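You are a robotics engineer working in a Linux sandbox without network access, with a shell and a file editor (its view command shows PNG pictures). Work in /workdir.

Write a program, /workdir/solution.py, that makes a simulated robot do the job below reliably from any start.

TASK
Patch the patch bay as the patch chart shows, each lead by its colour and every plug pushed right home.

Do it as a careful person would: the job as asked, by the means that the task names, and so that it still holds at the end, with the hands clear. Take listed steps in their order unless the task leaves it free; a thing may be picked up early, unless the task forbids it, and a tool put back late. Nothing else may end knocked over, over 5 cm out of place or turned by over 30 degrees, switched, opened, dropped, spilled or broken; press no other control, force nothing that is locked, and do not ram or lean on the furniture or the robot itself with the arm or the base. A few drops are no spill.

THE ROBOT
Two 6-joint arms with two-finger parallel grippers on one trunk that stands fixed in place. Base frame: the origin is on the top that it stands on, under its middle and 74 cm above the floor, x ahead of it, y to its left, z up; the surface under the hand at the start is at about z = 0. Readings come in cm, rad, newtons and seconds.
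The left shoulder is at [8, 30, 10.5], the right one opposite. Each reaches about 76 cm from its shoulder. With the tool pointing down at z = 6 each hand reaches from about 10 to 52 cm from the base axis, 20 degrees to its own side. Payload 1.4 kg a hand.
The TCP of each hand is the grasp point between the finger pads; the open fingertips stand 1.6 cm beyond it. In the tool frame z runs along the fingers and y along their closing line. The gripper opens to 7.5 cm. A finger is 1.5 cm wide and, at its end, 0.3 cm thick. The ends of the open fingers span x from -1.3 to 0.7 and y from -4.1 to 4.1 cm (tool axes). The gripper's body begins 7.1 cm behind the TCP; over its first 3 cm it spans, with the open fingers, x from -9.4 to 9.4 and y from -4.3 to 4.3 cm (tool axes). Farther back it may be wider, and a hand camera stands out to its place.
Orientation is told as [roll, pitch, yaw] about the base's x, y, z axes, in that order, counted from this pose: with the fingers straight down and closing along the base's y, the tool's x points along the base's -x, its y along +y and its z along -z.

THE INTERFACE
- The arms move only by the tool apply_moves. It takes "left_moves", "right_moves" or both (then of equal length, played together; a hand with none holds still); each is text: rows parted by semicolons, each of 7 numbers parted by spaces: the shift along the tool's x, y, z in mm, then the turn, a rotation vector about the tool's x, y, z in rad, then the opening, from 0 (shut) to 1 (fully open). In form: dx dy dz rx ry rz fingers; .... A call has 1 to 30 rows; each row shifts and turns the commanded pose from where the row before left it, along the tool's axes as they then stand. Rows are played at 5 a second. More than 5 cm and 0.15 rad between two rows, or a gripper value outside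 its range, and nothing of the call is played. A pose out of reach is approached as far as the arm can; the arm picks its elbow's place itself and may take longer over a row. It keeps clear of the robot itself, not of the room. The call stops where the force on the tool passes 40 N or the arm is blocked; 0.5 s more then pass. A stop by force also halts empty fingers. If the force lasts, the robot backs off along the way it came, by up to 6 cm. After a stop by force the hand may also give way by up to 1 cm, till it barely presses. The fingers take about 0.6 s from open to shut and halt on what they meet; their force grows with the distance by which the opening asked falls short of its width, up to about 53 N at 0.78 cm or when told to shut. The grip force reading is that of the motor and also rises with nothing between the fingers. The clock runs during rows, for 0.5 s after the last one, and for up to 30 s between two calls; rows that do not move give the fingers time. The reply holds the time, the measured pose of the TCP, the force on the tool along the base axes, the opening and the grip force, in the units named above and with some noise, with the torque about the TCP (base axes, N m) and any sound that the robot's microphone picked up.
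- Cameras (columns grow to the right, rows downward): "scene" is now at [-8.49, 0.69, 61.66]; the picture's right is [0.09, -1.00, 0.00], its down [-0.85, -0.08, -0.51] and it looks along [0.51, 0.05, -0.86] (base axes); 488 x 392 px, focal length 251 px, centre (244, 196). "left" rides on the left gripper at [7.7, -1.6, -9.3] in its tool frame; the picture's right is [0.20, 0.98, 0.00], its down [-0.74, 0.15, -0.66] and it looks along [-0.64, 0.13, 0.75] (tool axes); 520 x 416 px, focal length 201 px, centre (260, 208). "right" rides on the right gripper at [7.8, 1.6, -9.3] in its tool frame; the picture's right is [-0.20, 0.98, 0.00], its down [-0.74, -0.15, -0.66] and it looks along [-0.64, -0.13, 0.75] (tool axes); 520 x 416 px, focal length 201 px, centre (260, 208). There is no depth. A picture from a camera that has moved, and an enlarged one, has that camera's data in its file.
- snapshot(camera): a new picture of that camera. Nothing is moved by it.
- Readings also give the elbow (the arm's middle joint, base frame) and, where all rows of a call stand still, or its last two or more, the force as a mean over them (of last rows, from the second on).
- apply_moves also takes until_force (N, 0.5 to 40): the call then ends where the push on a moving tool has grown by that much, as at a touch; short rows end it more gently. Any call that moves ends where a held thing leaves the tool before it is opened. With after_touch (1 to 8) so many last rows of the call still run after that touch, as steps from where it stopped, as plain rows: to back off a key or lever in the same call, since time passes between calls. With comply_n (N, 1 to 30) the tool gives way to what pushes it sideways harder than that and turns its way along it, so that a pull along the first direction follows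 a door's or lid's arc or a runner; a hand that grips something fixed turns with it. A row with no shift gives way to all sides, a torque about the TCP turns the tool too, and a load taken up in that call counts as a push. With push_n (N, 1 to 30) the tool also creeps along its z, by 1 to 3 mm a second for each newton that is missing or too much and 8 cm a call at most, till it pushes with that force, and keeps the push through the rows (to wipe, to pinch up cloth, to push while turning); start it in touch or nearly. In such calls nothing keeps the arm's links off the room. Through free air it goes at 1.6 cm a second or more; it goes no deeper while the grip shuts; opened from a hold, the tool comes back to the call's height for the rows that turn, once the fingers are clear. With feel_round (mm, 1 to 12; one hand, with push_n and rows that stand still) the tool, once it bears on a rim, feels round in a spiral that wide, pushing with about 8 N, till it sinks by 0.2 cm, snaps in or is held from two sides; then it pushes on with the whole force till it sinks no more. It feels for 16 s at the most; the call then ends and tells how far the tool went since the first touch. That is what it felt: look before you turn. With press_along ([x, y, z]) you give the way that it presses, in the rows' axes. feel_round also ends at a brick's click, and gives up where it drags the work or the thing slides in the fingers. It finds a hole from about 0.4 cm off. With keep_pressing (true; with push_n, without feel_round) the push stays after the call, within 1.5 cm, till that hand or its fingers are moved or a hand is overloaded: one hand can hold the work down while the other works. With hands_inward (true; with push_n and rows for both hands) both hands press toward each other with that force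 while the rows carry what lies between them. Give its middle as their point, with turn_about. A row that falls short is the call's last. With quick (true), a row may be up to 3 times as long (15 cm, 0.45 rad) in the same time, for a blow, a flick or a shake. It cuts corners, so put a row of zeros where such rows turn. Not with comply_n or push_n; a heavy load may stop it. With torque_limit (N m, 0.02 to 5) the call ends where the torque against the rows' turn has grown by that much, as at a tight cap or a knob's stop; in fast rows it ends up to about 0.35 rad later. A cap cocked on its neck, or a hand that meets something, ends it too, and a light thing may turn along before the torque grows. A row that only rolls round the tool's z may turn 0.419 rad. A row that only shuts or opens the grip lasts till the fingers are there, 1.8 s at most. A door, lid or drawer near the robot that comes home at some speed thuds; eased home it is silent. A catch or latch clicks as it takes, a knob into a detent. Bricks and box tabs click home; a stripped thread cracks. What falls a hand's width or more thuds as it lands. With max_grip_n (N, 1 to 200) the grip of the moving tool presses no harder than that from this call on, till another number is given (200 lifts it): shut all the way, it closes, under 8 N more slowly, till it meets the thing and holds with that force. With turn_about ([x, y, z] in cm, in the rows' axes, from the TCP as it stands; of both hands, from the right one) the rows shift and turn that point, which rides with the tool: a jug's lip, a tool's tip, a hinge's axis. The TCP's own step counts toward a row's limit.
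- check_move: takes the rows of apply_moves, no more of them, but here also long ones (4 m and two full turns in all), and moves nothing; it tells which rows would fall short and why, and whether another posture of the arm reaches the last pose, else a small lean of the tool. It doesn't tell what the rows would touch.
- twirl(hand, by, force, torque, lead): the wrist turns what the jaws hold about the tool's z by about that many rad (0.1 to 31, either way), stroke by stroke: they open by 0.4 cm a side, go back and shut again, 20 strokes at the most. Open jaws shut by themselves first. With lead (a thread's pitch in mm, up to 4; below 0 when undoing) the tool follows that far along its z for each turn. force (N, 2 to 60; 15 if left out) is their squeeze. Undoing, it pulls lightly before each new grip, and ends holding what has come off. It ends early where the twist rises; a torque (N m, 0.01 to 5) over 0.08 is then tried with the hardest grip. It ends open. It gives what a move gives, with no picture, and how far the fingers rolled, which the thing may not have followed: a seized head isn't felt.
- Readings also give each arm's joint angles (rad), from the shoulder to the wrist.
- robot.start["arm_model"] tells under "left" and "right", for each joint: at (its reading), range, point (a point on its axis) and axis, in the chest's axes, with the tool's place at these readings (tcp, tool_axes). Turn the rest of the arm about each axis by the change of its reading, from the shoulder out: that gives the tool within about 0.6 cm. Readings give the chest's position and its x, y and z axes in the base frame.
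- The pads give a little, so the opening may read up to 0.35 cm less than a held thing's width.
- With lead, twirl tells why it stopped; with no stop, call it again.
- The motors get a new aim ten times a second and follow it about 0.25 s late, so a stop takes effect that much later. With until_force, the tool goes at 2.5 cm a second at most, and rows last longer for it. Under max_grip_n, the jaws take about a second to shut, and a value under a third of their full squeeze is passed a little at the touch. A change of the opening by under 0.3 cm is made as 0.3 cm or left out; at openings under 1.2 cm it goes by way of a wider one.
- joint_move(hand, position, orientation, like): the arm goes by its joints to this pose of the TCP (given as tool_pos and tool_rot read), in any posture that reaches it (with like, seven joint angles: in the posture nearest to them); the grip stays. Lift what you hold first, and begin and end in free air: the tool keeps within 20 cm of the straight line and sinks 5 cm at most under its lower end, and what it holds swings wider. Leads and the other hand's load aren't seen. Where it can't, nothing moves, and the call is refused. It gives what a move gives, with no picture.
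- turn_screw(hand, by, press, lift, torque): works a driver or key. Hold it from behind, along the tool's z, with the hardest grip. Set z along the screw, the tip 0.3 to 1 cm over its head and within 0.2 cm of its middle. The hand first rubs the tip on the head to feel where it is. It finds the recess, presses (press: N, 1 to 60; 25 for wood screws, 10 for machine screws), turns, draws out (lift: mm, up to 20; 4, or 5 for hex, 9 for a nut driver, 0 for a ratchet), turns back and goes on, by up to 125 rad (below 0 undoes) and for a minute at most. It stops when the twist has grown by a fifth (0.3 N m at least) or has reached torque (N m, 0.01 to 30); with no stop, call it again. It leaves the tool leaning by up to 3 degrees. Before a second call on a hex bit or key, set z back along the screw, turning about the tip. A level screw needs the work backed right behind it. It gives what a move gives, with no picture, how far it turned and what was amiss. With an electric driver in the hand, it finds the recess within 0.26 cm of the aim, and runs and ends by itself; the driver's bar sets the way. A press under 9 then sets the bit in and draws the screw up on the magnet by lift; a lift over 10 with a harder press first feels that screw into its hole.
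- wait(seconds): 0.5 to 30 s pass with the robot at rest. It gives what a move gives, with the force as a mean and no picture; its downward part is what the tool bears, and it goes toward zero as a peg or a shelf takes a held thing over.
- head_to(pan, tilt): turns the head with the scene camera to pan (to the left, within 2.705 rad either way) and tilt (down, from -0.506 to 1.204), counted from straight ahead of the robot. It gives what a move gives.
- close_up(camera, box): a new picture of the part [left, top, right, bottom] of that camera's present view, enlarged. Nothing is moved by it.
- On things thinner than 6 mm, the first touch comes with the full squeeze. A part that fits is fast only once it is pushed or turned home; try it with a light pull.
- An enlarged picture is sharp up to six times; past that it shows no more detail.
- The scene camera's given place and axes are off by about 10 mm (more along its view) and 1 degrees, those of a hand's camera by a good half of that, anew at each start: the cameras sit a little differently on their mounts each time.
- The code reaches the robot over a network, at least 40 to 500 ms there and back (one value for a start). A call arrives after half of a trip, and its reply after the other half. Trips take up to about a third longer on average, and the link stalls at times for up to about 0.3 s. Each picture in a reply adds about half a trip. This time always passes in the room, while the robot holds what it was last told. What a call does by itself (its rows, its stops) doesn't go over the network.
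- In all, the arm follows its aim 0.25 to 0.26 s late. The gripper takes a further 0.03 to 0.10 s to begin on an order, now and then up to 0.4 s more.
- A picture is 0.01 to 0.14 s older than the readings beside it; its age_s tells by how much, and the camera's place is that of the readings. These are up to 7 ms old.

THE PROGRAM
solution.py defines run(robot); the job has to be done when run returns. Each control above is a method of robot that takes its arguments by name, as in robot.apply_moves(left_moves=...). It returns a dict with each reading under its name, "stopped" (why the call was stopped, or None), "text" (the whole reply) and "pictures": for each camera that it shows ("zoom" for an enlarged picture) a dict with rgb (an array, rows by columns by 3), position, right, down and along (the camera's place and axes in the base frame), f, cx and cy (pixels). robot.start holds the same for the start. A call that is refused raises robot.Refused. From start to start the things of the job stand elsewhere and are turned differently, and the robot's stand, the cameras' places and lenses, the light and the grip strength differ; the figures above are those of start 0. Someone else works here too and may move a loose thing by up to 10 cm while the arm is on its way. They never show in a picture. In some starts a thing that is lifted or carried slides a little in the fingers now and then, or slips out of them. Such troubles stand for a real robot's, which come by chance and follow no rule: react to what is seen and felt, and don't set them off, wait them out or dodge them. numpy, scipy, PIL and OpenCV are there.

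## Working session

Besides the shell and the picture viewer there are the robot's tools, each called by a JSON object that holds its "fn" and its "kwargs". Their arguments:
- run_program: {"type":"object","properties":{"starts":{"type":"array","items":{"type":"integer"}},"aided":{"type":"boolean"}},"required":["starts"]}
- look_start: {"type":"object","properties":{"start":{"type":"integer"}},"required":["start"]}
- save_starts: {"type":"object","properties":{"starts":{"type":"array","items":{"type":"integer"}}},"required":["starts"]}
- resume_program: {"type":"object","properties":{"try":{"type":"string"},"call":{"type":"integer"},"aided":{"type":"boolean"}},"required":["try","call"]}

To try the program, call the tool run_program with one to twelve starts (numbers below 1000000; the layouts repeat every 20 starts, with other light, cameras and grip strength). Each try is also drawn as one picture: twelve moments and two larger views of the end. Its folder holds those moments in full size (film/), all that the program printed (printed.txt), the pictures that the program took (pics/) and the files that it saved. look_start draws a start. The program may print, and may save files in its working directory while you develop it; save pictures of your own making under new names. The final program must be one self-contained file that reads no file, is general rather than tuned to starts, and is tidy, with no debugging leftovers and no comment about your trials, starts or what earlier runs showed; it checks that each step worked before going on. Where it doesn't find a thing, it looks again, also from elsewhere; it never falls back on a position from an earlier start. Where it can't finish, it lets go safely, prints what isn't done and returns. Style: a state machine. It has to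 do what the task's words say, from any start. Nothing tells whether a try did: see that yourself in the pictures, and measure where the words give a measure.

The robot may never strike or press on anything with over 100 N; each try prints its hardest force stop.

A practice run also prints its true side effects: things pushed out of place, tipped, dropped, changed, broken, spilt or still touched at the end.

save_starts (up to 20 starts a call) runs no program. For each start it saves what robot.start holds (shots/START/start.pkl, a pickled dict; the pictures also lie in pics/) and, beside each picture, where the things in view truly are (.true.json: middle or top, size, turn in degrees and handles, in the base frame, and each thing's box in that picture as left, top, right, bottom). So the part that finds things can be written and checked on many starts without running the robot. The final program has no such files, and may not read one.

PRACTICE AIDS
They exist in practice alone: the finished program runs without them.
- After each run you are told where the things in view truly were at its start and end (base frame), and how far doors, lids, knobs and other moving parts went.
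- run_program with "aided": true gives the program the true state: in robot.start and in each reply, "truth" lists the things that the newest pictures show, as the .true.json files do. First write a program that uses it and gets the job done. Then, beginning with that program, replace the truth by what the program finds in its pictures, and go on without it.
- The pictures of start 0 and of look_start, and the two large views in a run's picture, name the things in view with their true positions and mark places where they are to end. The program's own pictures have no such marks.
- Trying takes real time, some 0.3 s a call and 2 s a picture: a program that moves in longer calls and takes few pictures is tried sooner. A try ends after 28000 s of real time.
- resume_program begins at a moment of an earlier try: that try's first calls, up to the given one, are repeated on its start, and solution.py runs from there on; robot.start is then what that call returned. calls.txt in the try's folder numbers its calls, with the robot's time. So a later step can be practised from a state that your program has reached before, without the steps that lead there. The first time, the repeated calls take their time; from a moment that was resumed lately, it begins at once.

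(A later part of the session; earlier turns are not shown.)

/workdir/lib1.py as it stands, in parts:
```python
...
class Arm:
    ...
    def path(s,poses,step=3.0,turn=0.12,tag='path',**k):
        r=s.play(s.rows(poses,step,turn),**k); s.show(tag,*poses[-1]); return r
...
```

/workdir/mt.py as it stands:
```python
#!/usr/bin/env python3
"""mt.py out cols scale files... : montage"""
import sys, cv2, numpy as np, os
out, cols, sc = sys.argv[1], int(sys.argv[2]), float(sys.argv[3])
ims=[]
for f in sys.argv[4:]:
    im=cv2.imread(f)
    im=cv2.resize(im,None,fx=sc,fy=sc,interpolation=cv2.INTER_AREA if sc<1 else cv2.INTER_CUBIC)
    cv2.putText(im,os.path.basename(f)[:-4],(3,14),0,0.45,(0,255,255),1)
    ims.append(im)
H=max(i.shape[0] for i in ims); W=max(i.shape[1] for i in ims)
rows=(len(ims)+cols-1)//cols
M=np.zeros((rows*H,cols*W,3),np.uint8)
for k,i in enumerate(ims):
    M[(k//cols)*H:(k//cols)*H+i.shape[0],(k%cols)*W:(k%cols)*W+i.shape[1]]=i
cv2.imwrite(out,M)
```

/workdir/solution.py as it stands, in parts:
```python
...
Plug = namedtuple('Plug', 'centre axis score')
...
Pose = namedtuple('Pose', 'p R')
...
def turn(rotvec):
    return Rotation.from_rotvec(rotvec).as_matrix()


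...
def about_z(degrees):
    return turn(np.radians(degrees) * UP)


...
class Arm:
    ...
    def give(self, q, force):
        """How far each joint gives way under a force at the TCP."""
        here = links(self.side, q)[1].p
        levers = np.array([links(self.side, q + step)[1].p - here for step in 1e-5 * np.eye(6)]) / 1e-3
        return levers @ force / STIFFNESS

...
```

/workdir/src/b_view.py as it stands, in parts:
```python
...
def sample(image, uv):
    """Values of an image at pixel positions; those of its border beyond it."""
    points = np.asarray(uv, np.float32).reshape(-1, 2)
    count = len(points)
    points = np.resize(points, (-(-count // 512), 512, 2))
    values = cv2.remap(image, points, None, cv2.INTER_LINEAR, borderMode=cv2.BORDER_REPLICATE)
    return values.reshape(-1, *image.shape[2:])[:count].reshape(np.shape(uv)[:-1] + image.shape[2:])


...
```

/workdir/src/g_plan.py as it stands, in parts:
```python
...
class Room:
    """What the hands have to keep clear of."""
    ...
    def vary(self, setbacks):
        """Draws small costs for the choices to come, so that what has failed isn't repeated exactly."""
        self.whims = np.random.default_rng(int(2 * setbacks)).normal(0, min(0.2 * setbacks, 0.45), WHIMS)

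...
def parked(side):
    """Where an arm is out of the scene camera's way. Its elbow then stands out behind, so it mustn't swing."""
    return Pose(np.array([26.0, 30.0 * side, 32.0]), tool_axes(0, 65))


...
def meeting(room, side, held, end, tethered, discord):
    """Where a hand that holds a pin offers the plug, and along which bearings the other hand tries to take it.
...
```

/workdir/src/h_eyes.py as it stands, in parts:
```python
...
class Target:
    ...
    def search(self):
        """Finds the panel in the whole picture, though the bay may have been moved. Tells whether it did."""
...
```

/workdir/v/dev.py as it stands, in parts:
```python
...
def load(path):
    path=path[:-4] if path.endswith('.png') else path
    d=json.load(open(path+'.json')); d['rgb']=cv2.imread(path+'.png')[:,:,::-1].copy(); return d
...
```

View /workdir/v/a.png

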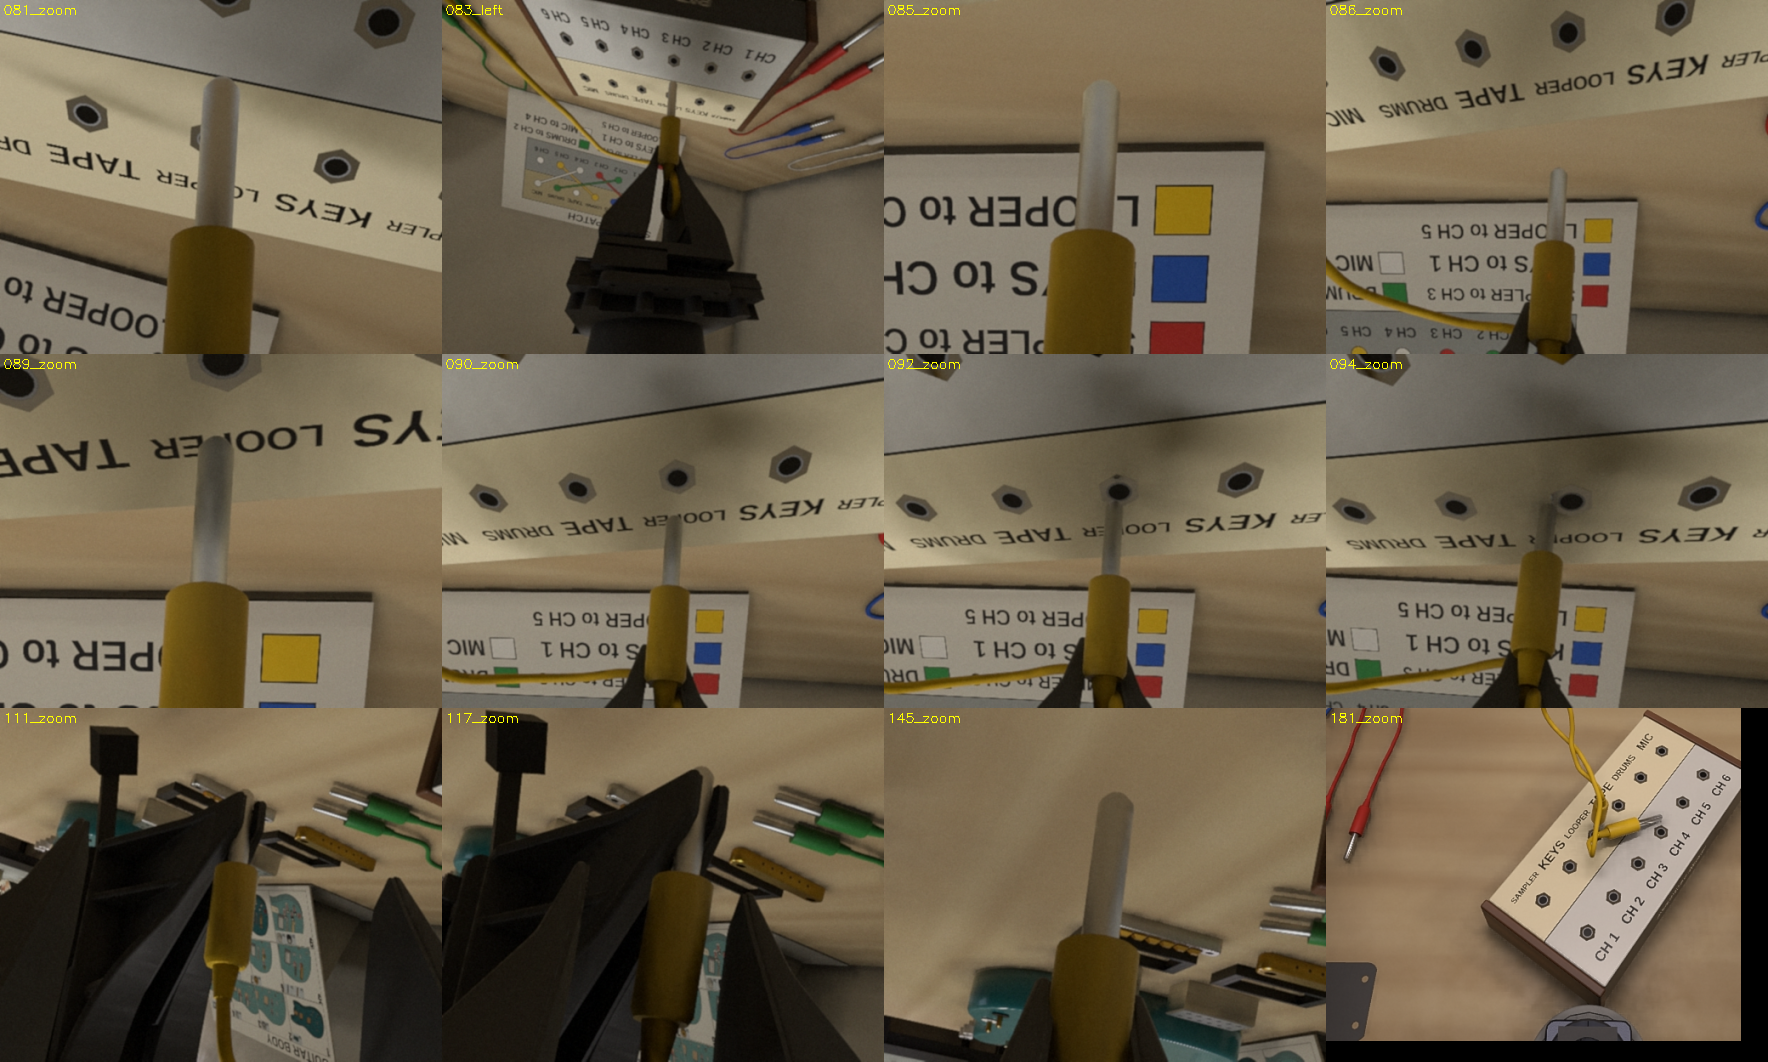

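```bash
cd /workdir && ls runs/047_start307/pics/*png | tail -32 | xargs -n1 basename | tr '\n' ' '; ls runs/047_start307/film; cat > v/t75.py <<'E'
import sys, os, time
sys.path.insert(0,'/workdir'); os.chdir('/tmp')
import solution as S, numpy as np
class A:
    def __init__(s,side): s.side=side; s.pose=S.parked(side); s.gap=2.5; s.load=None
for side in (1,-1):
  for bay in ((31.7,0.3,-17),(25,8,15)):
    room=S.Room({1:A(1),-1:A(-1)}); room.bay=S.Pose(np.array([bay[0],bay[1],5.8]),S.about_z(bay[2]))
    room.edges=[60,-60]; room.board=S.Pose(np.array([57,0,13.5]),S.turn([0,0.45,0]))
    room.vary(0)
    out=[]
    for lean in (-40,-30,-20,-12,0,12,25):
        ax=np.array([np.cos(np.radians(lean)),0,np.sin(np.radians(lean))])
        held=S.Plug(np.array([0,0,0.9])-S.PIN_GRIP*ax,ax,1.0)
        for disc in (np.zeros(3),np.array([0,0,-3.]),np.array([0,3.,0])):
            t=time.time()
            try: m=S.meeting(room,side,held,np.array([30,0,9.]),True,disc); out.append(f'{lean}:{m.give.p.round(0)}')
            except S.Setback: out.append(f'{lean}:NO({time.time()-t:.0f}s)')
    print(side,bay,out)
E
sed -n 60,150p src/g_plan.py
```

```text
924_zoom.png 925_right.png 927_zoom.png 928_right.png 935_zoom.png 936_zoom.png 937_zoom.png 940_right.png 942_zoom.png 950_zoom.png 952_zoom.png 954_zoom.png 956_zoom.png 962_zoom.png 968_zoom.png 969_zoom.png 973_right.png 975_zoom.png 980_zoom.png 981_left.png 983_zoom.png 984_left.png 986_zoom.png 987_zoom.png 988_left.png 990_zoom.png 991_zoom.png 992_left.png 994_zoom.png 995_left.png 997_zoom.png 998_left.png 00_0s.png
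01_31s.png
02_90s.png
03_134s.png
04_229s.png
05_325s.png
06_508s.png
07_698s.png
08_860s.png
09_1008s.png
10_1245s.png
11_1387s.png
def apart(balls, others):
    return (np.linalg.norm(balls[:, None, :3] - others[:, :3], axis=-1) - balls[:, 3:] - others[:, 3]).min()


def rod(a, b):
    return np.column_stack([np.linspace(a, b, 10), np.full(10, 4.0)])


class Figure:
    """Balls that fill an arm whose tool is at a pose."""

    def __init__(self, side, pose, gap, held=None):
        joints = links(side, joints_for(side, pose))[0]
        ends, shoulder = finger_balls(round(gap, 1)), SHOULDER * [1, side, 1]
        self.ends = moved_balls(ends if held is None else np.vstack([ends, plug_balls(held)]), pose)
        self.body = np.vstack([moved_balls(body_balls(side), pose), np.column_stack([joints, (6.0, 4.8, 3.5, 3.0)])])
        self.upper_arm = rod(shoulder + SHOULDER_OFFSET * unit((joints[1] - shoulder) * [1, 1, 0]), joints[0])
        self.whole = np.vstack([self.ends, self.body, self.upper_arm, rod(*joints[:2])])
        # The robot guards its own limbs against a coarser shape of the hand.
        self.guard = moved_balls(np.array([(7.8, -2.1 * side, -11.2, 2.3), (-3.0, 0, -5.3, 7.4)]), pose)

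    def apart(self, other):
        return apart(self.whole, other.whole) - 2.0

    def from_trunk(self):
        return apart(self.guard, np.vstack([self.upper_arm, TRUNK]))


class Room:
    """What the hands have to keep clear of."""

    def __init__(self, arms):
        self.arms = arms
        self.bay = self.board = Pose(np.array([200.0, 0, 0]), np.eye(3))
        self.edges = []        # of the table, where the walls are
        self.seated = {}       # colour by jack, as (row, column)
        self.loose = []        # (colour, plug)
        self.whims = np.zeros(WHIMS)

    def vary(self, setbacks):
        """Draws small costs for the choices to come, so that what has failed isn't repeated exactly."""
        self.whims = np.random.default_rng(int(2 * setbacks)).normal(0, min(0.2 * setbacks, 0.45), WHIMS)

    def mouth(self, jack):
        return self.bay.p + self.bay.R @ JACKS[jack]

    def from_bay(self, points):
        beyond = np.abs((points - self.bay.p) @ self.bay.R)[..., :2] - BAY_HALF
        beyond = np.concatenate([beyond, points[..., 2:] - PANEL_Z - 0.1], axis=-1)
        return np.linalg.norm(np.maximum(beyond, 0), axis=-1) + np.minimum(beyond.max(axis=-1), 0)

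    def catch(self, plug):
        """Where a lead that runs straight back from this plug meets the bay, and how far it is under it."""
        line = plug.centre * [1, 1, 0] - np.arange(2, 17.5, 0.5)[:, None] * heading(bearing(plug.axis))
        distances = self.from_bay(line + UP)
        return line[np.argmax(distances <= max(distances.min(), 0))], 0.5 * np.sum(distances < 0.5)

    def space(self, balls):
        """The least distance of these balls from the bay, its plugs, the chart's board and the walls."""
        points = balls[:, :3]
        distances = [self.from_bay(points)] + [np.sign(a) * (a + b * points[:, 0] - points[:, 1]) for a, b in self.edges]
        behind, along, _ = ((points - self.board.p) @ self.board.R).T
        distances.append(np.maximum(-behind, np.abs(along) - BOARD_HALF))
        for jack in self.seated:
            away = points - self.mouth(jack)
            away[:, 2] -= np.clip(away[:, 2], 0, 2 * BARREL_HALF + BOOT)
            distances.append(np.linalg.norm(away, axis=1) - BARREL_RADIUS)
        return (np.min(distances, axis=0) - balls[:, 3]).min()

    def clearance(self, side, pose, gap, held=None, floor=-9.0, alone=False):
        """How near the arm comes to anything; fingers and a held plug may go down to `floor`.

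        `alone` leaves out the other arm, which will be elsewhere by then.
        """
        arm = Figure(side, pose, gap, held)
        return min(arm.from_trunk(), self.space(arm.ends), lowest(arm.ends) - floor,
                   self.space(arm.body) - 0.4, lowest(arm.body) - 2.0,
                   np.inf if alone else arm.apart(self.figure(-side)))

    def in_arches(self, side, pose):
        """How deep a hand is in the space over the bay that the patched leads arch through."""
        balls = moved_balls(np.vstack([finger_balls(LETTING_GAP), body_balls(side)]), pose)
        return max((balls[:, 3] - self.from_bay(balls[:, :3] - ARCH * UP)).max(), 0) if self.seated else 0

    def figure(self, side):
        arm = self.arms[side]
        return Figure(side, arm.pose, arm.gap, arm.load)

    def awkwardness(self, spots, others):
        """A cost for plugs to lie at these spots: near the bay, the mast, a shoulder or other plugs, or far out."""
        costs = np.maximum(7 - self.from_bay(spots), 0) + 0.2 * np.maximum(np.abs(spots[:, 1]) - 18, 0)
```

```bash
cd /workdir && sed -i 's/room.edges=\[60,-60\]/room.edges=[(60,0),(-60,0)]/' v/t75.py && timeout 200 python3 v/t75.py
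```

```text
1 (31.7, 0.3, -17) ['-40:NO(1s)', '-40:NO(1s)', '-40:NO(1s)', '-30:NO(1s)', '-30:NO(1s)', '-30:NO(1s)', '-20:[20. -6. 19.]', '-20:[18. -9. 19.]', '-20:[18. -9. 19.]', '-12:[18. -9. 15.]', '-12:[18. -9. 15.]', '-12:[18. -9. 15.]', '0:[18. -9. 12.]', '0:[18. -9. 12.]', '0:[ 20. -15.  12.]', '12:[18. -9. 12.]', '12:[ 22. -15.  12.]', '12:[ 20. -15.  12.]', '25:[18. -9. 12.]', '25:[ 22. -15.  12.]', '25:[ 20. -15.  12.]']
1 (25, 8, 15) ['-40:NO(1s)', '-40:NO(1s)', '-40:NO(1s)', '-30:NO(1s)', '-30:NO(1s)', '-30:NO(1s)', '-20:[ 16. -12.  19.]', '-20:[ 16. -12.  19.]', '-20:[ 16. -12.  19.]', '-12:[14. -9. 15.]', '-12:[18. -9. 15.]', '-12:[14. -9. 15.]', '0:[18. -9. 12.]', '0:[18. -9. 12.]', '0:[14. -9. 12.]', '12:[16. -6. 12.]', '12:[ 18. -12.  12.]', '12:[16. -6. 12.]', '25:[ 20. -12.  12.]', '25:[ 20. -12.  12.]', '25:[ 20. -12.  12.]']
-1 (31.7, 0.3, -17) ['-40:NO(1s)', '-40:NO(1s)', '-40:NO(1s)', '-30:NO(1s)', '-30:NO(1s)', '-30:NO(1s)', '-20:[18.  9. 19.]', '-20:[18.  9. 19.]', '-20:[18.  9. 19.]', '-12:[18.  9. 15.]', '-12:[18.  9. 15.]', '-12:[18.  6. 15.]', '0:[18.  9. 12.]', '0:[18.  9. 12.]', '0:[18.  9. 12.]', '12:[20. 12. 12.]', '12:[20. 12. 12.]', '12:[18.  9. 12.]', '25:[20. 12. 12.]', '25:[20. 12. 12.]', '25:[18.  9. 12.]']
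-1 (25, 8, 15) ['-40:NO(1s)', '-40:NO(1s)', '-40:NO(1s)', '-30:NO(1s)', '-30:NO(1s)', '-30:NO(1s)', '-20:[14.  6. 19.]', '-20:[16.  9. 19.]', '-20:[14.  6. 19.]', '-12:[16.  9. 15.]', '-12:[16.  9. 15.]', '-12:[18.  6. 15.]', '0:[14.  6. 12.]', '0:[16.  3. 12.]', '0:[16.  6. 12.]', '12:[14.  6. 12.]', '12:[16.  3. 12.]', '12:[16.  6. 12.]', '25:[14.  6. 12.]', '25:[16.  3. 12.]', '25:[16.  6. 12.]']
```

```bash
cd /workdir && rm -f v/a.png; L=""; for s in 304 305 306 307 308 310 311 312 313; do L="$L $(ls -v runs/047_start$s/pics/*_zoom.png | tail -1)"; done; echo $L; python3 mt.py v/a.png 3 1.25 $L
```

```text
runs/047_start304/pics/993_zoom.png runs/047_start305/pics/1007_zoom.png runs/047_start306/pics/897_zoom.png runs/047_start307/pics/1104_zoom.png runs/047_start308/pics/910_zoom.png runs/047_start310/pics/654_zoom.png runs/047_start311/pics/1143_zoom.png runs/047_start312/pics/748_zoom.png runs/047_start313/pics/1107_zoom.png
```

View /workdir/v/a.png

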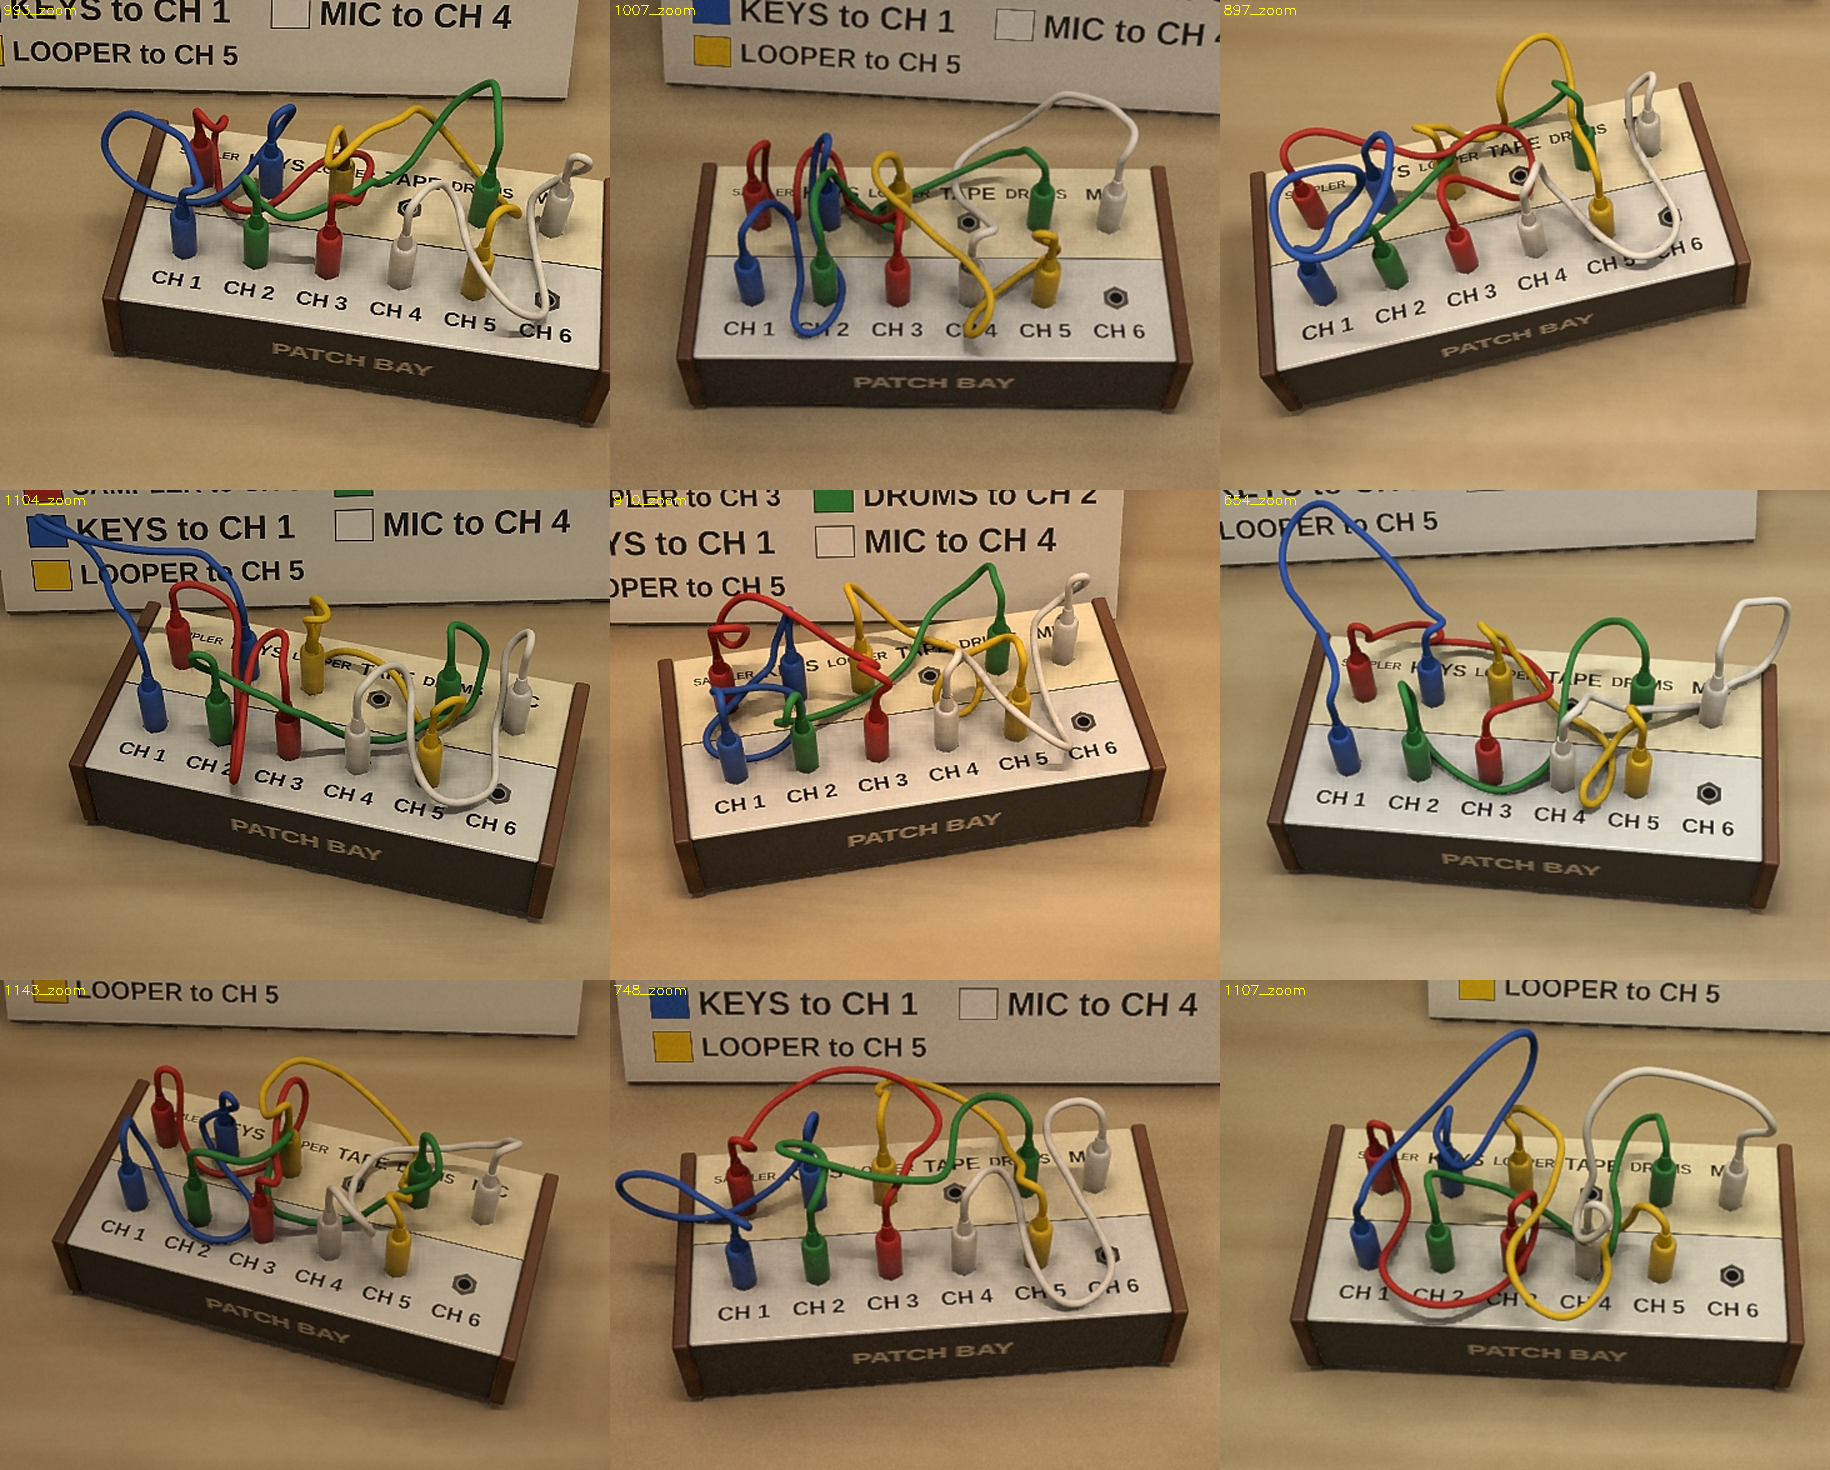

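```bash
cd /workdir && cat > v/t76.py <<'E'
import cv2, numpy as np, glob, json, re
P='/workdir/runs/047_start307/pics/'
fs=sorted(glob.glob(P+'*_zoom.png'), key=lambda f:int(re.search(r'(\d+)_zoom',f)[1]))
heads=[f for f in fs if cv2.imread(f).shape[:2]==cv2.imread(fs[-1]).shape[:2] and json.load(open(f[:-3]+'json')).get('position',[0,0,0])[2]>50]
print(json.load(open(fs[-1][:-3]+'json')))
f0=json.load(open(fs[-1][:-3]+'json'))
bay=[f for f in heads if abs(json.load(open(f[:-3]+'json')).get('f',0)/f0.get('f',1)-1)<0.15]
print([f[-13:] for f in bay])
tiles=[]
for f in bay[-6:]:
    im=cv2.imread(f); t=cv2.resize(im[140:240,100:260],None,fx=3.8,fy=3.8,interpolation=cv2.INTER_CUBIC); cv2.putText(t,f[-13:],(5,20),0,0.7,(0,255,255),2); tiles.append(t)
while len(tiles)<6: tiles.append(tiles[0]*0)
cv2.imwrite('/workdir/v/a.png',np.vstack([np.hstack(tiles[:3]),np.hstack(tiles[3:])]))
E
rm -f v/a.png; python3 v/t76.py
```

```text
{'position': [-7.85, 0.01, 62.31], 'right': [0.0003, -1.0, 0.0], 'down': [-0.8132, -0.0002, -0.5819], 'along': [0.5819, 0.0002, -0.8132], 'f': 1032.3, 'cx': 279.6, 'cy': 242.6, 'age_s': 0.023}
['/018_zoom.png', '/020_zoom.png', '/049_zoom.png', '/076_zoom.png', '/238_zoom.png', '/299_zoom.png', '/453_zoom.png', '/682_zoom.png', '/935_zoom.png', '1104_zoom.png']
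```

View /workdir/v/a.png

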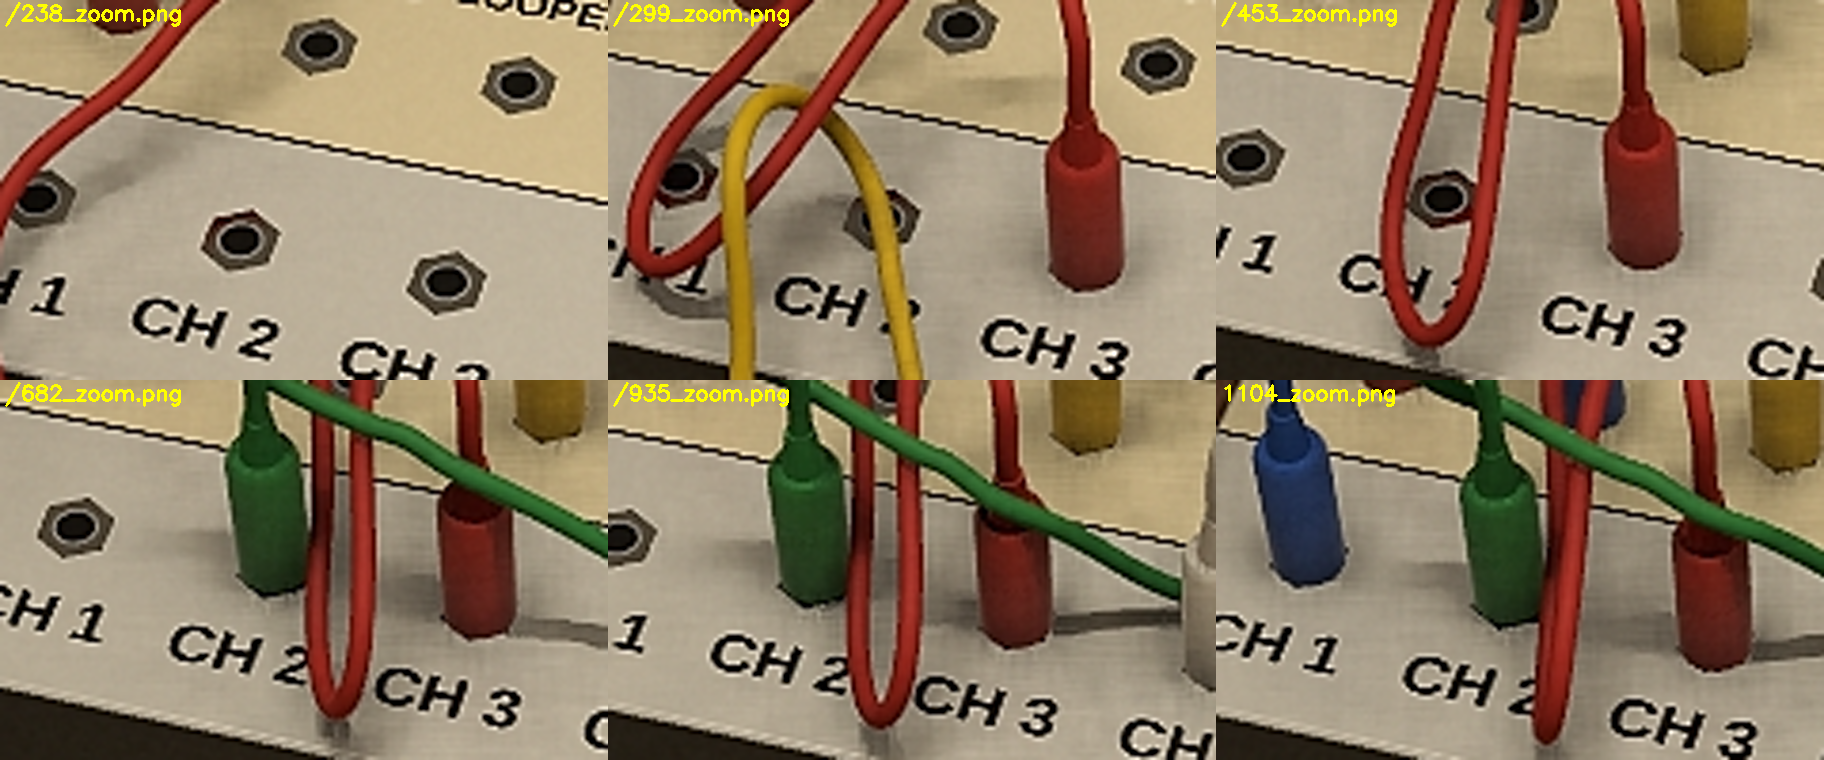

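```bash
cd /workdir && python3 - <<'E'
import glob,re,numpy as np
rows=[]
for f in sorted(glob.glob('runs/04[0-6]*/log.txt')):
    L=open(f).read().split('\n'); seq=[]; z=[]
    for i,l in enumerate(L):
        if l.startswith('===== ENTER'): seq=[]; z=[]
        m=re.match(r'press (\d+) (snap)? (\S+) (\S+)',l)
        if m:
            seq.append(f'{m[1]}{"s" if m[2] else ""}:{m[4]}'); last=float(m[4])
        if l.startswith('released'): rows.append((float(l.split()[1]),last,f[5:-8],i,' '.join(seq)))
a=np.array([r[:2] for r in rows]); print(len(rows),np.percentile(a,[1,3,10,25,50,75,90,99],axis=0).T)
for r in sorted(rows,key=lambda r:r[0]+r[1])[:22]: print(r)
print([r for r in rows if '043_start128' in r[2]])
E
```

```text
233 [[2.5516 2.8796 2.97   3.     3.02   3.03   3.05   3.2304]
 [2.666  2.9596 2.99   3.     3.02   3.03   3.07   3.3068]]
(1.23, 2.7, '040_start106', 1795, '14:1.96 18:2.65 22:2.64 14:2.62 18:2.64 22s:2.70')
(1.83, 2.43, '040_start107', 1486, '14:2.08 18s:2.43')
(2.51, 2.65, '040_start119', 1261, '14:1.94 18:2.68 22:2.85 14s:2.65')
(2.94, 2.64, '040_start118', 1188, '14:1.89 18s:2.64')
(2.64, 3.07, '040_start106', 1300, '14:1.84 18s:3.07')
(2.86, 2.96, '043_start128', 635, '14:2.02 18s:2.96')
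(2.87, 3.01, '040_start118', 1031, '14:2.12 18:2.97 22:2.99 14:2.76 18s:3.01')
(2.87, 3.02, '043_start129', 544, '14:2.06 18s:3.02')
(2.9, 3.0, '043_start133', 1451, '14:1.95 18s:3.00')
(2.94, 2.97, '041_start108', 2022, '14:1.92 18s:2.97')
(2.88, 3.03, '042_start123', 929, '14:1.99 18s:3.03')
(2.89, 3.02, '043_start129', 344, '14:1.89 18s:3.02')
(2.96, 2.96, '041_start117', 1583, '14:1.92 18s:2.96')
(2.97, 2.95, '042_start120', 1002, '14:2.03 18s:2.95')
(2.94, 2.98, '043_start131', 650, '14:1.90 18s:2.98')
(2.91, 3.01, '043_start135', 1601, '14:1.95 18s:3.01')
(2.96, 2.97, '042_start122', 1036, '14:2.02 18s:2.97')
(2.97, 2.97, '042_start121', 589, '14:1.94 18s:2.97')
(2.97, 2.97, '042_start122', 900, '14:2.01 18:2.68 20:2.98 22:2.98 14s:2.97')
(2.94, 3.01, '042_start123', 283, '14:2.05 18s:3.01')
(2.95, 3.01, '040_start107', 1568, '14:2.04 18s:3.01')
(2.97, 2.99, '042_start122', 487, '14:1.99 18s:2.99')
[(3.02, 3.0, '043_start128', 138, '14:1.97 18s:3.00'), (3.05, 3.05, '043_start128', 211, '14:2.00 18s:3.05'), (2.99, 3.01, '043_start128', 558, '14:2.02 18:2.68 20:2.67 14s:3.01'), (2.86, 2.96, '043_start128', 635, '14:2.02 18s:2.96'), (2.98, 2.99, '043_start128', 759, '14:1.86 18s:2.99'), (2.98, 2.99, '043_start128', 935, '14:1.93 18s:2.99'), (3.02, 3.04, '043_start128', 1063, '14:2.06 18s:3.04'), (3.02, 3.02, '043_start128', 1144, '14:2.42 18s:3.02'), (3.24, 3.15, '043_start128', 1808, '14:2.01 18s:3.15'), (3.2, 3.3, '043_start128', 1893, '14:2.71 18s:3.30'), (3.25, 3.24, '043_start128', 1977, '14:2.08 18s:3.24'), (3.15, 3.22, '043_start128', 2061, '14:2.05 18s:3.22'), (3.04, 3.03, '043_start128', 2140, '14s:3.03'), (3.12, 3.11, '043_start128', 2244, '14:2.12 18s:3.11')]
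```

```bash
cd /workdir && sed -n 612,640p runs/043_start128/log.txt | cut -c1-200; echo; sed -n 530,546p runs/043_start129/log.txt | cut -c1-200; echo;  sed -n 1440,1453p runs/043_start133/log.txt | cut -c1-200; grep -n "^0\|^1" /dev/null; grep -h "heard" runs/043_start129/log.txt | sed 's/.*heard/heard/' | cut -c1-80 | sort | uniq -c
```

```text
follow 0.71 stayed
  pic 122 jack
jack True 4.20 0.06 tip [ 0.05 -0.02  0.66] root [ 0.04 -0.03  3.66] skew [1.44 1.83 0.  ]
  mv 611.0 l [41.4  -5.1  10.38] lag [-0.09  0.15  0.11] F [ 4 -4  3] gap 1.21
follow 0.26 hidden 0.23 0.24
  pic 123 jack
jack True 4.00 0.02 tip [ 0.1  -0.12 -0.99] root [ 0.08 -0.12  2.01] skew [1.39 1.79 0.  ]
===== PRESS green (0 4) 611.00
  mv 615.9 l [41.21 -5.07  8.89] lag [-3.21  3.3  -5.79] F [ 2 -3 13] gap 1.21
follow 0.34 0.49 0.51 [-0.    0.02 -0.03] MOVED
  pic 124 jack
jack True 4.20 0.43 tip [ 0.05 -0.   -2.06] root [ 0.04 -0.05  0.94] skew [1.13 1.3  0.  ]
press 14  1.19 2.02
  mv 620.3 l [41.15 -5.1   7.84] lag [-4.48  4.51 -7.64] F [ 2 -2 19] gap 1.17 heard: snap
follow 0.29 0.74 0.57 [0.12 0.02 0.02] MOVED
  pic 125 jack
jack True 3.50 0.23 tip [ 0.1   0.05 -3.  ] root [ 0.06 -0.01  0.  ] skew [1.13 0.82 0.01]
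press 18 snap 2.05 2.96
===== RELEASE green (0 4) 620.30
  mv 623.5 l [41.3  -5.36  8.32] lag [-0.15  0.26 -0.48] F [-5  5 -1] gap 1.17
  mv 625.3 l [41.37 -5.36  8.48] lag [-0.22  0.26 -0.64] F [-1  0  0] gap 2.46
follow 0.11 0.68 0.54 [0.12 0.02 0.13] MOVED
  pic 126 jack
jack True 2.60 0.28 tip [ 0.22  0.03 -2.92] root [ 0.11 -0.02  0.08] skew [1.55 0.85 0.02]
released 2.86
  mv 628.4 l [40.57 -4.48 15.19] lag [-0.47  0.1   0.74] F [ 0  0 -3] gap 2.46
===== SURVEY green (0 4) 628.40
  mv 633.5 l [25.69 30.05 31.99] lag [ 0.18 -0.06  0.03] F [ 1 -2  3] gap 2.46
scene bay [37.35  3.28  5.79] 11.90 18.40

follow 0.46 0.98 0.90 [-0.12 -0.04  0.15] MOVED
  pic 106 jack
jack True 4.30 0.45 tip [ 0.15  0.18 -2.23] root [0.15 0.2  0.77] skew [-0.96  1.92 -0.  ]
press 14  1.25 2.06
  mv 459.0 r [30.96 14.11  8.06] lag [-3.03 -5.25 -7.5 ] F [-2 -4 16] gap 1.25 heard: snap
follow 0.21 hidden 0.31 0.37
  pic 107 jack
jack True 3.90 0.15 tip [ 0.18  0.25 -3.2 ] root [ 0.15  0.21 -0.2 ] skew [-0.68  1.5   0.  ]
press 18 snap 2.22 3.02
===== RELEASE blue (0 1) 459.00
  mv 461.1 r [31.17 14.31  8.5 ] lag [-0.21 -0.2  -0.44] F [-6 -7 -3] gap 1.25
  mv 462.7 r [31.31 14.43  8.59] lag [-0.35 -0.32 -0.53] F [1 0 0] gap 2.45
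follow 0.15 hidden 0.18 0.32
  pic 108 jack
jack True 4.00 0.06 tip [ 0.41  0.31 -3.14] root [ 0.36  0.26 -0.14] skew [-1.45  2.12 -0.01]
released 2.87
  mv 464.9 r [30.97 13.1  14.91] lag [-0.32 -0.12  1.16] F [ 0  2 -2] gap 2.45

press 14  1.15 1.95
  mv 1350.9 r [31.79 -4.86  7.56] lag [-4.52 -4.18 -5.02] F [-2 -2 17] gap 1.25 heard: snap stops so far: 2, the hardest at 40 N
follow 0.25 0.84 0.67 [-0.12 -0.01  0.09] MOVED
  pic 269 jack
jack True 10.30 0.19 tip [ 0.31  0.08 -3.18] root [ 0.31  0.07 -0.18] skew [ 0.93 -1.14 -0.  ]
press 18 snap 2.26 3.00
===== RELEASE green (0 4) 1350.90
  mv 1352.8 r [32.05 -4.65  7.85] lag [-0.26 -0.21 -0.29] F [-2 -2  1] gap 1.25 stops so far: 2, the hardest at 40 N
  mv 1354.4 r [32.03 -4.61  7.95] lag [-0.24 -0.25 -0.39] F [ 0 -1  0] gap 2.45 stops so far: 2, the hardest at 40 N
follow 0.54 stayed
  pic 270 jack
jack True 10.80 0.11 tip [ 0.33  0.07 -3.08] root [ 0.33  0.07 -0.08] skew [ 0.05 -0.46  0.  ]
released 2.90
  mv 1356.4 r [31.06 -5.22 14.67] lag [-0.42 -0.11  0.56] F [ 1  0 -3] gap 2.45 stops so far: 2, the hardest at 40 N
     10 heard: snap
```

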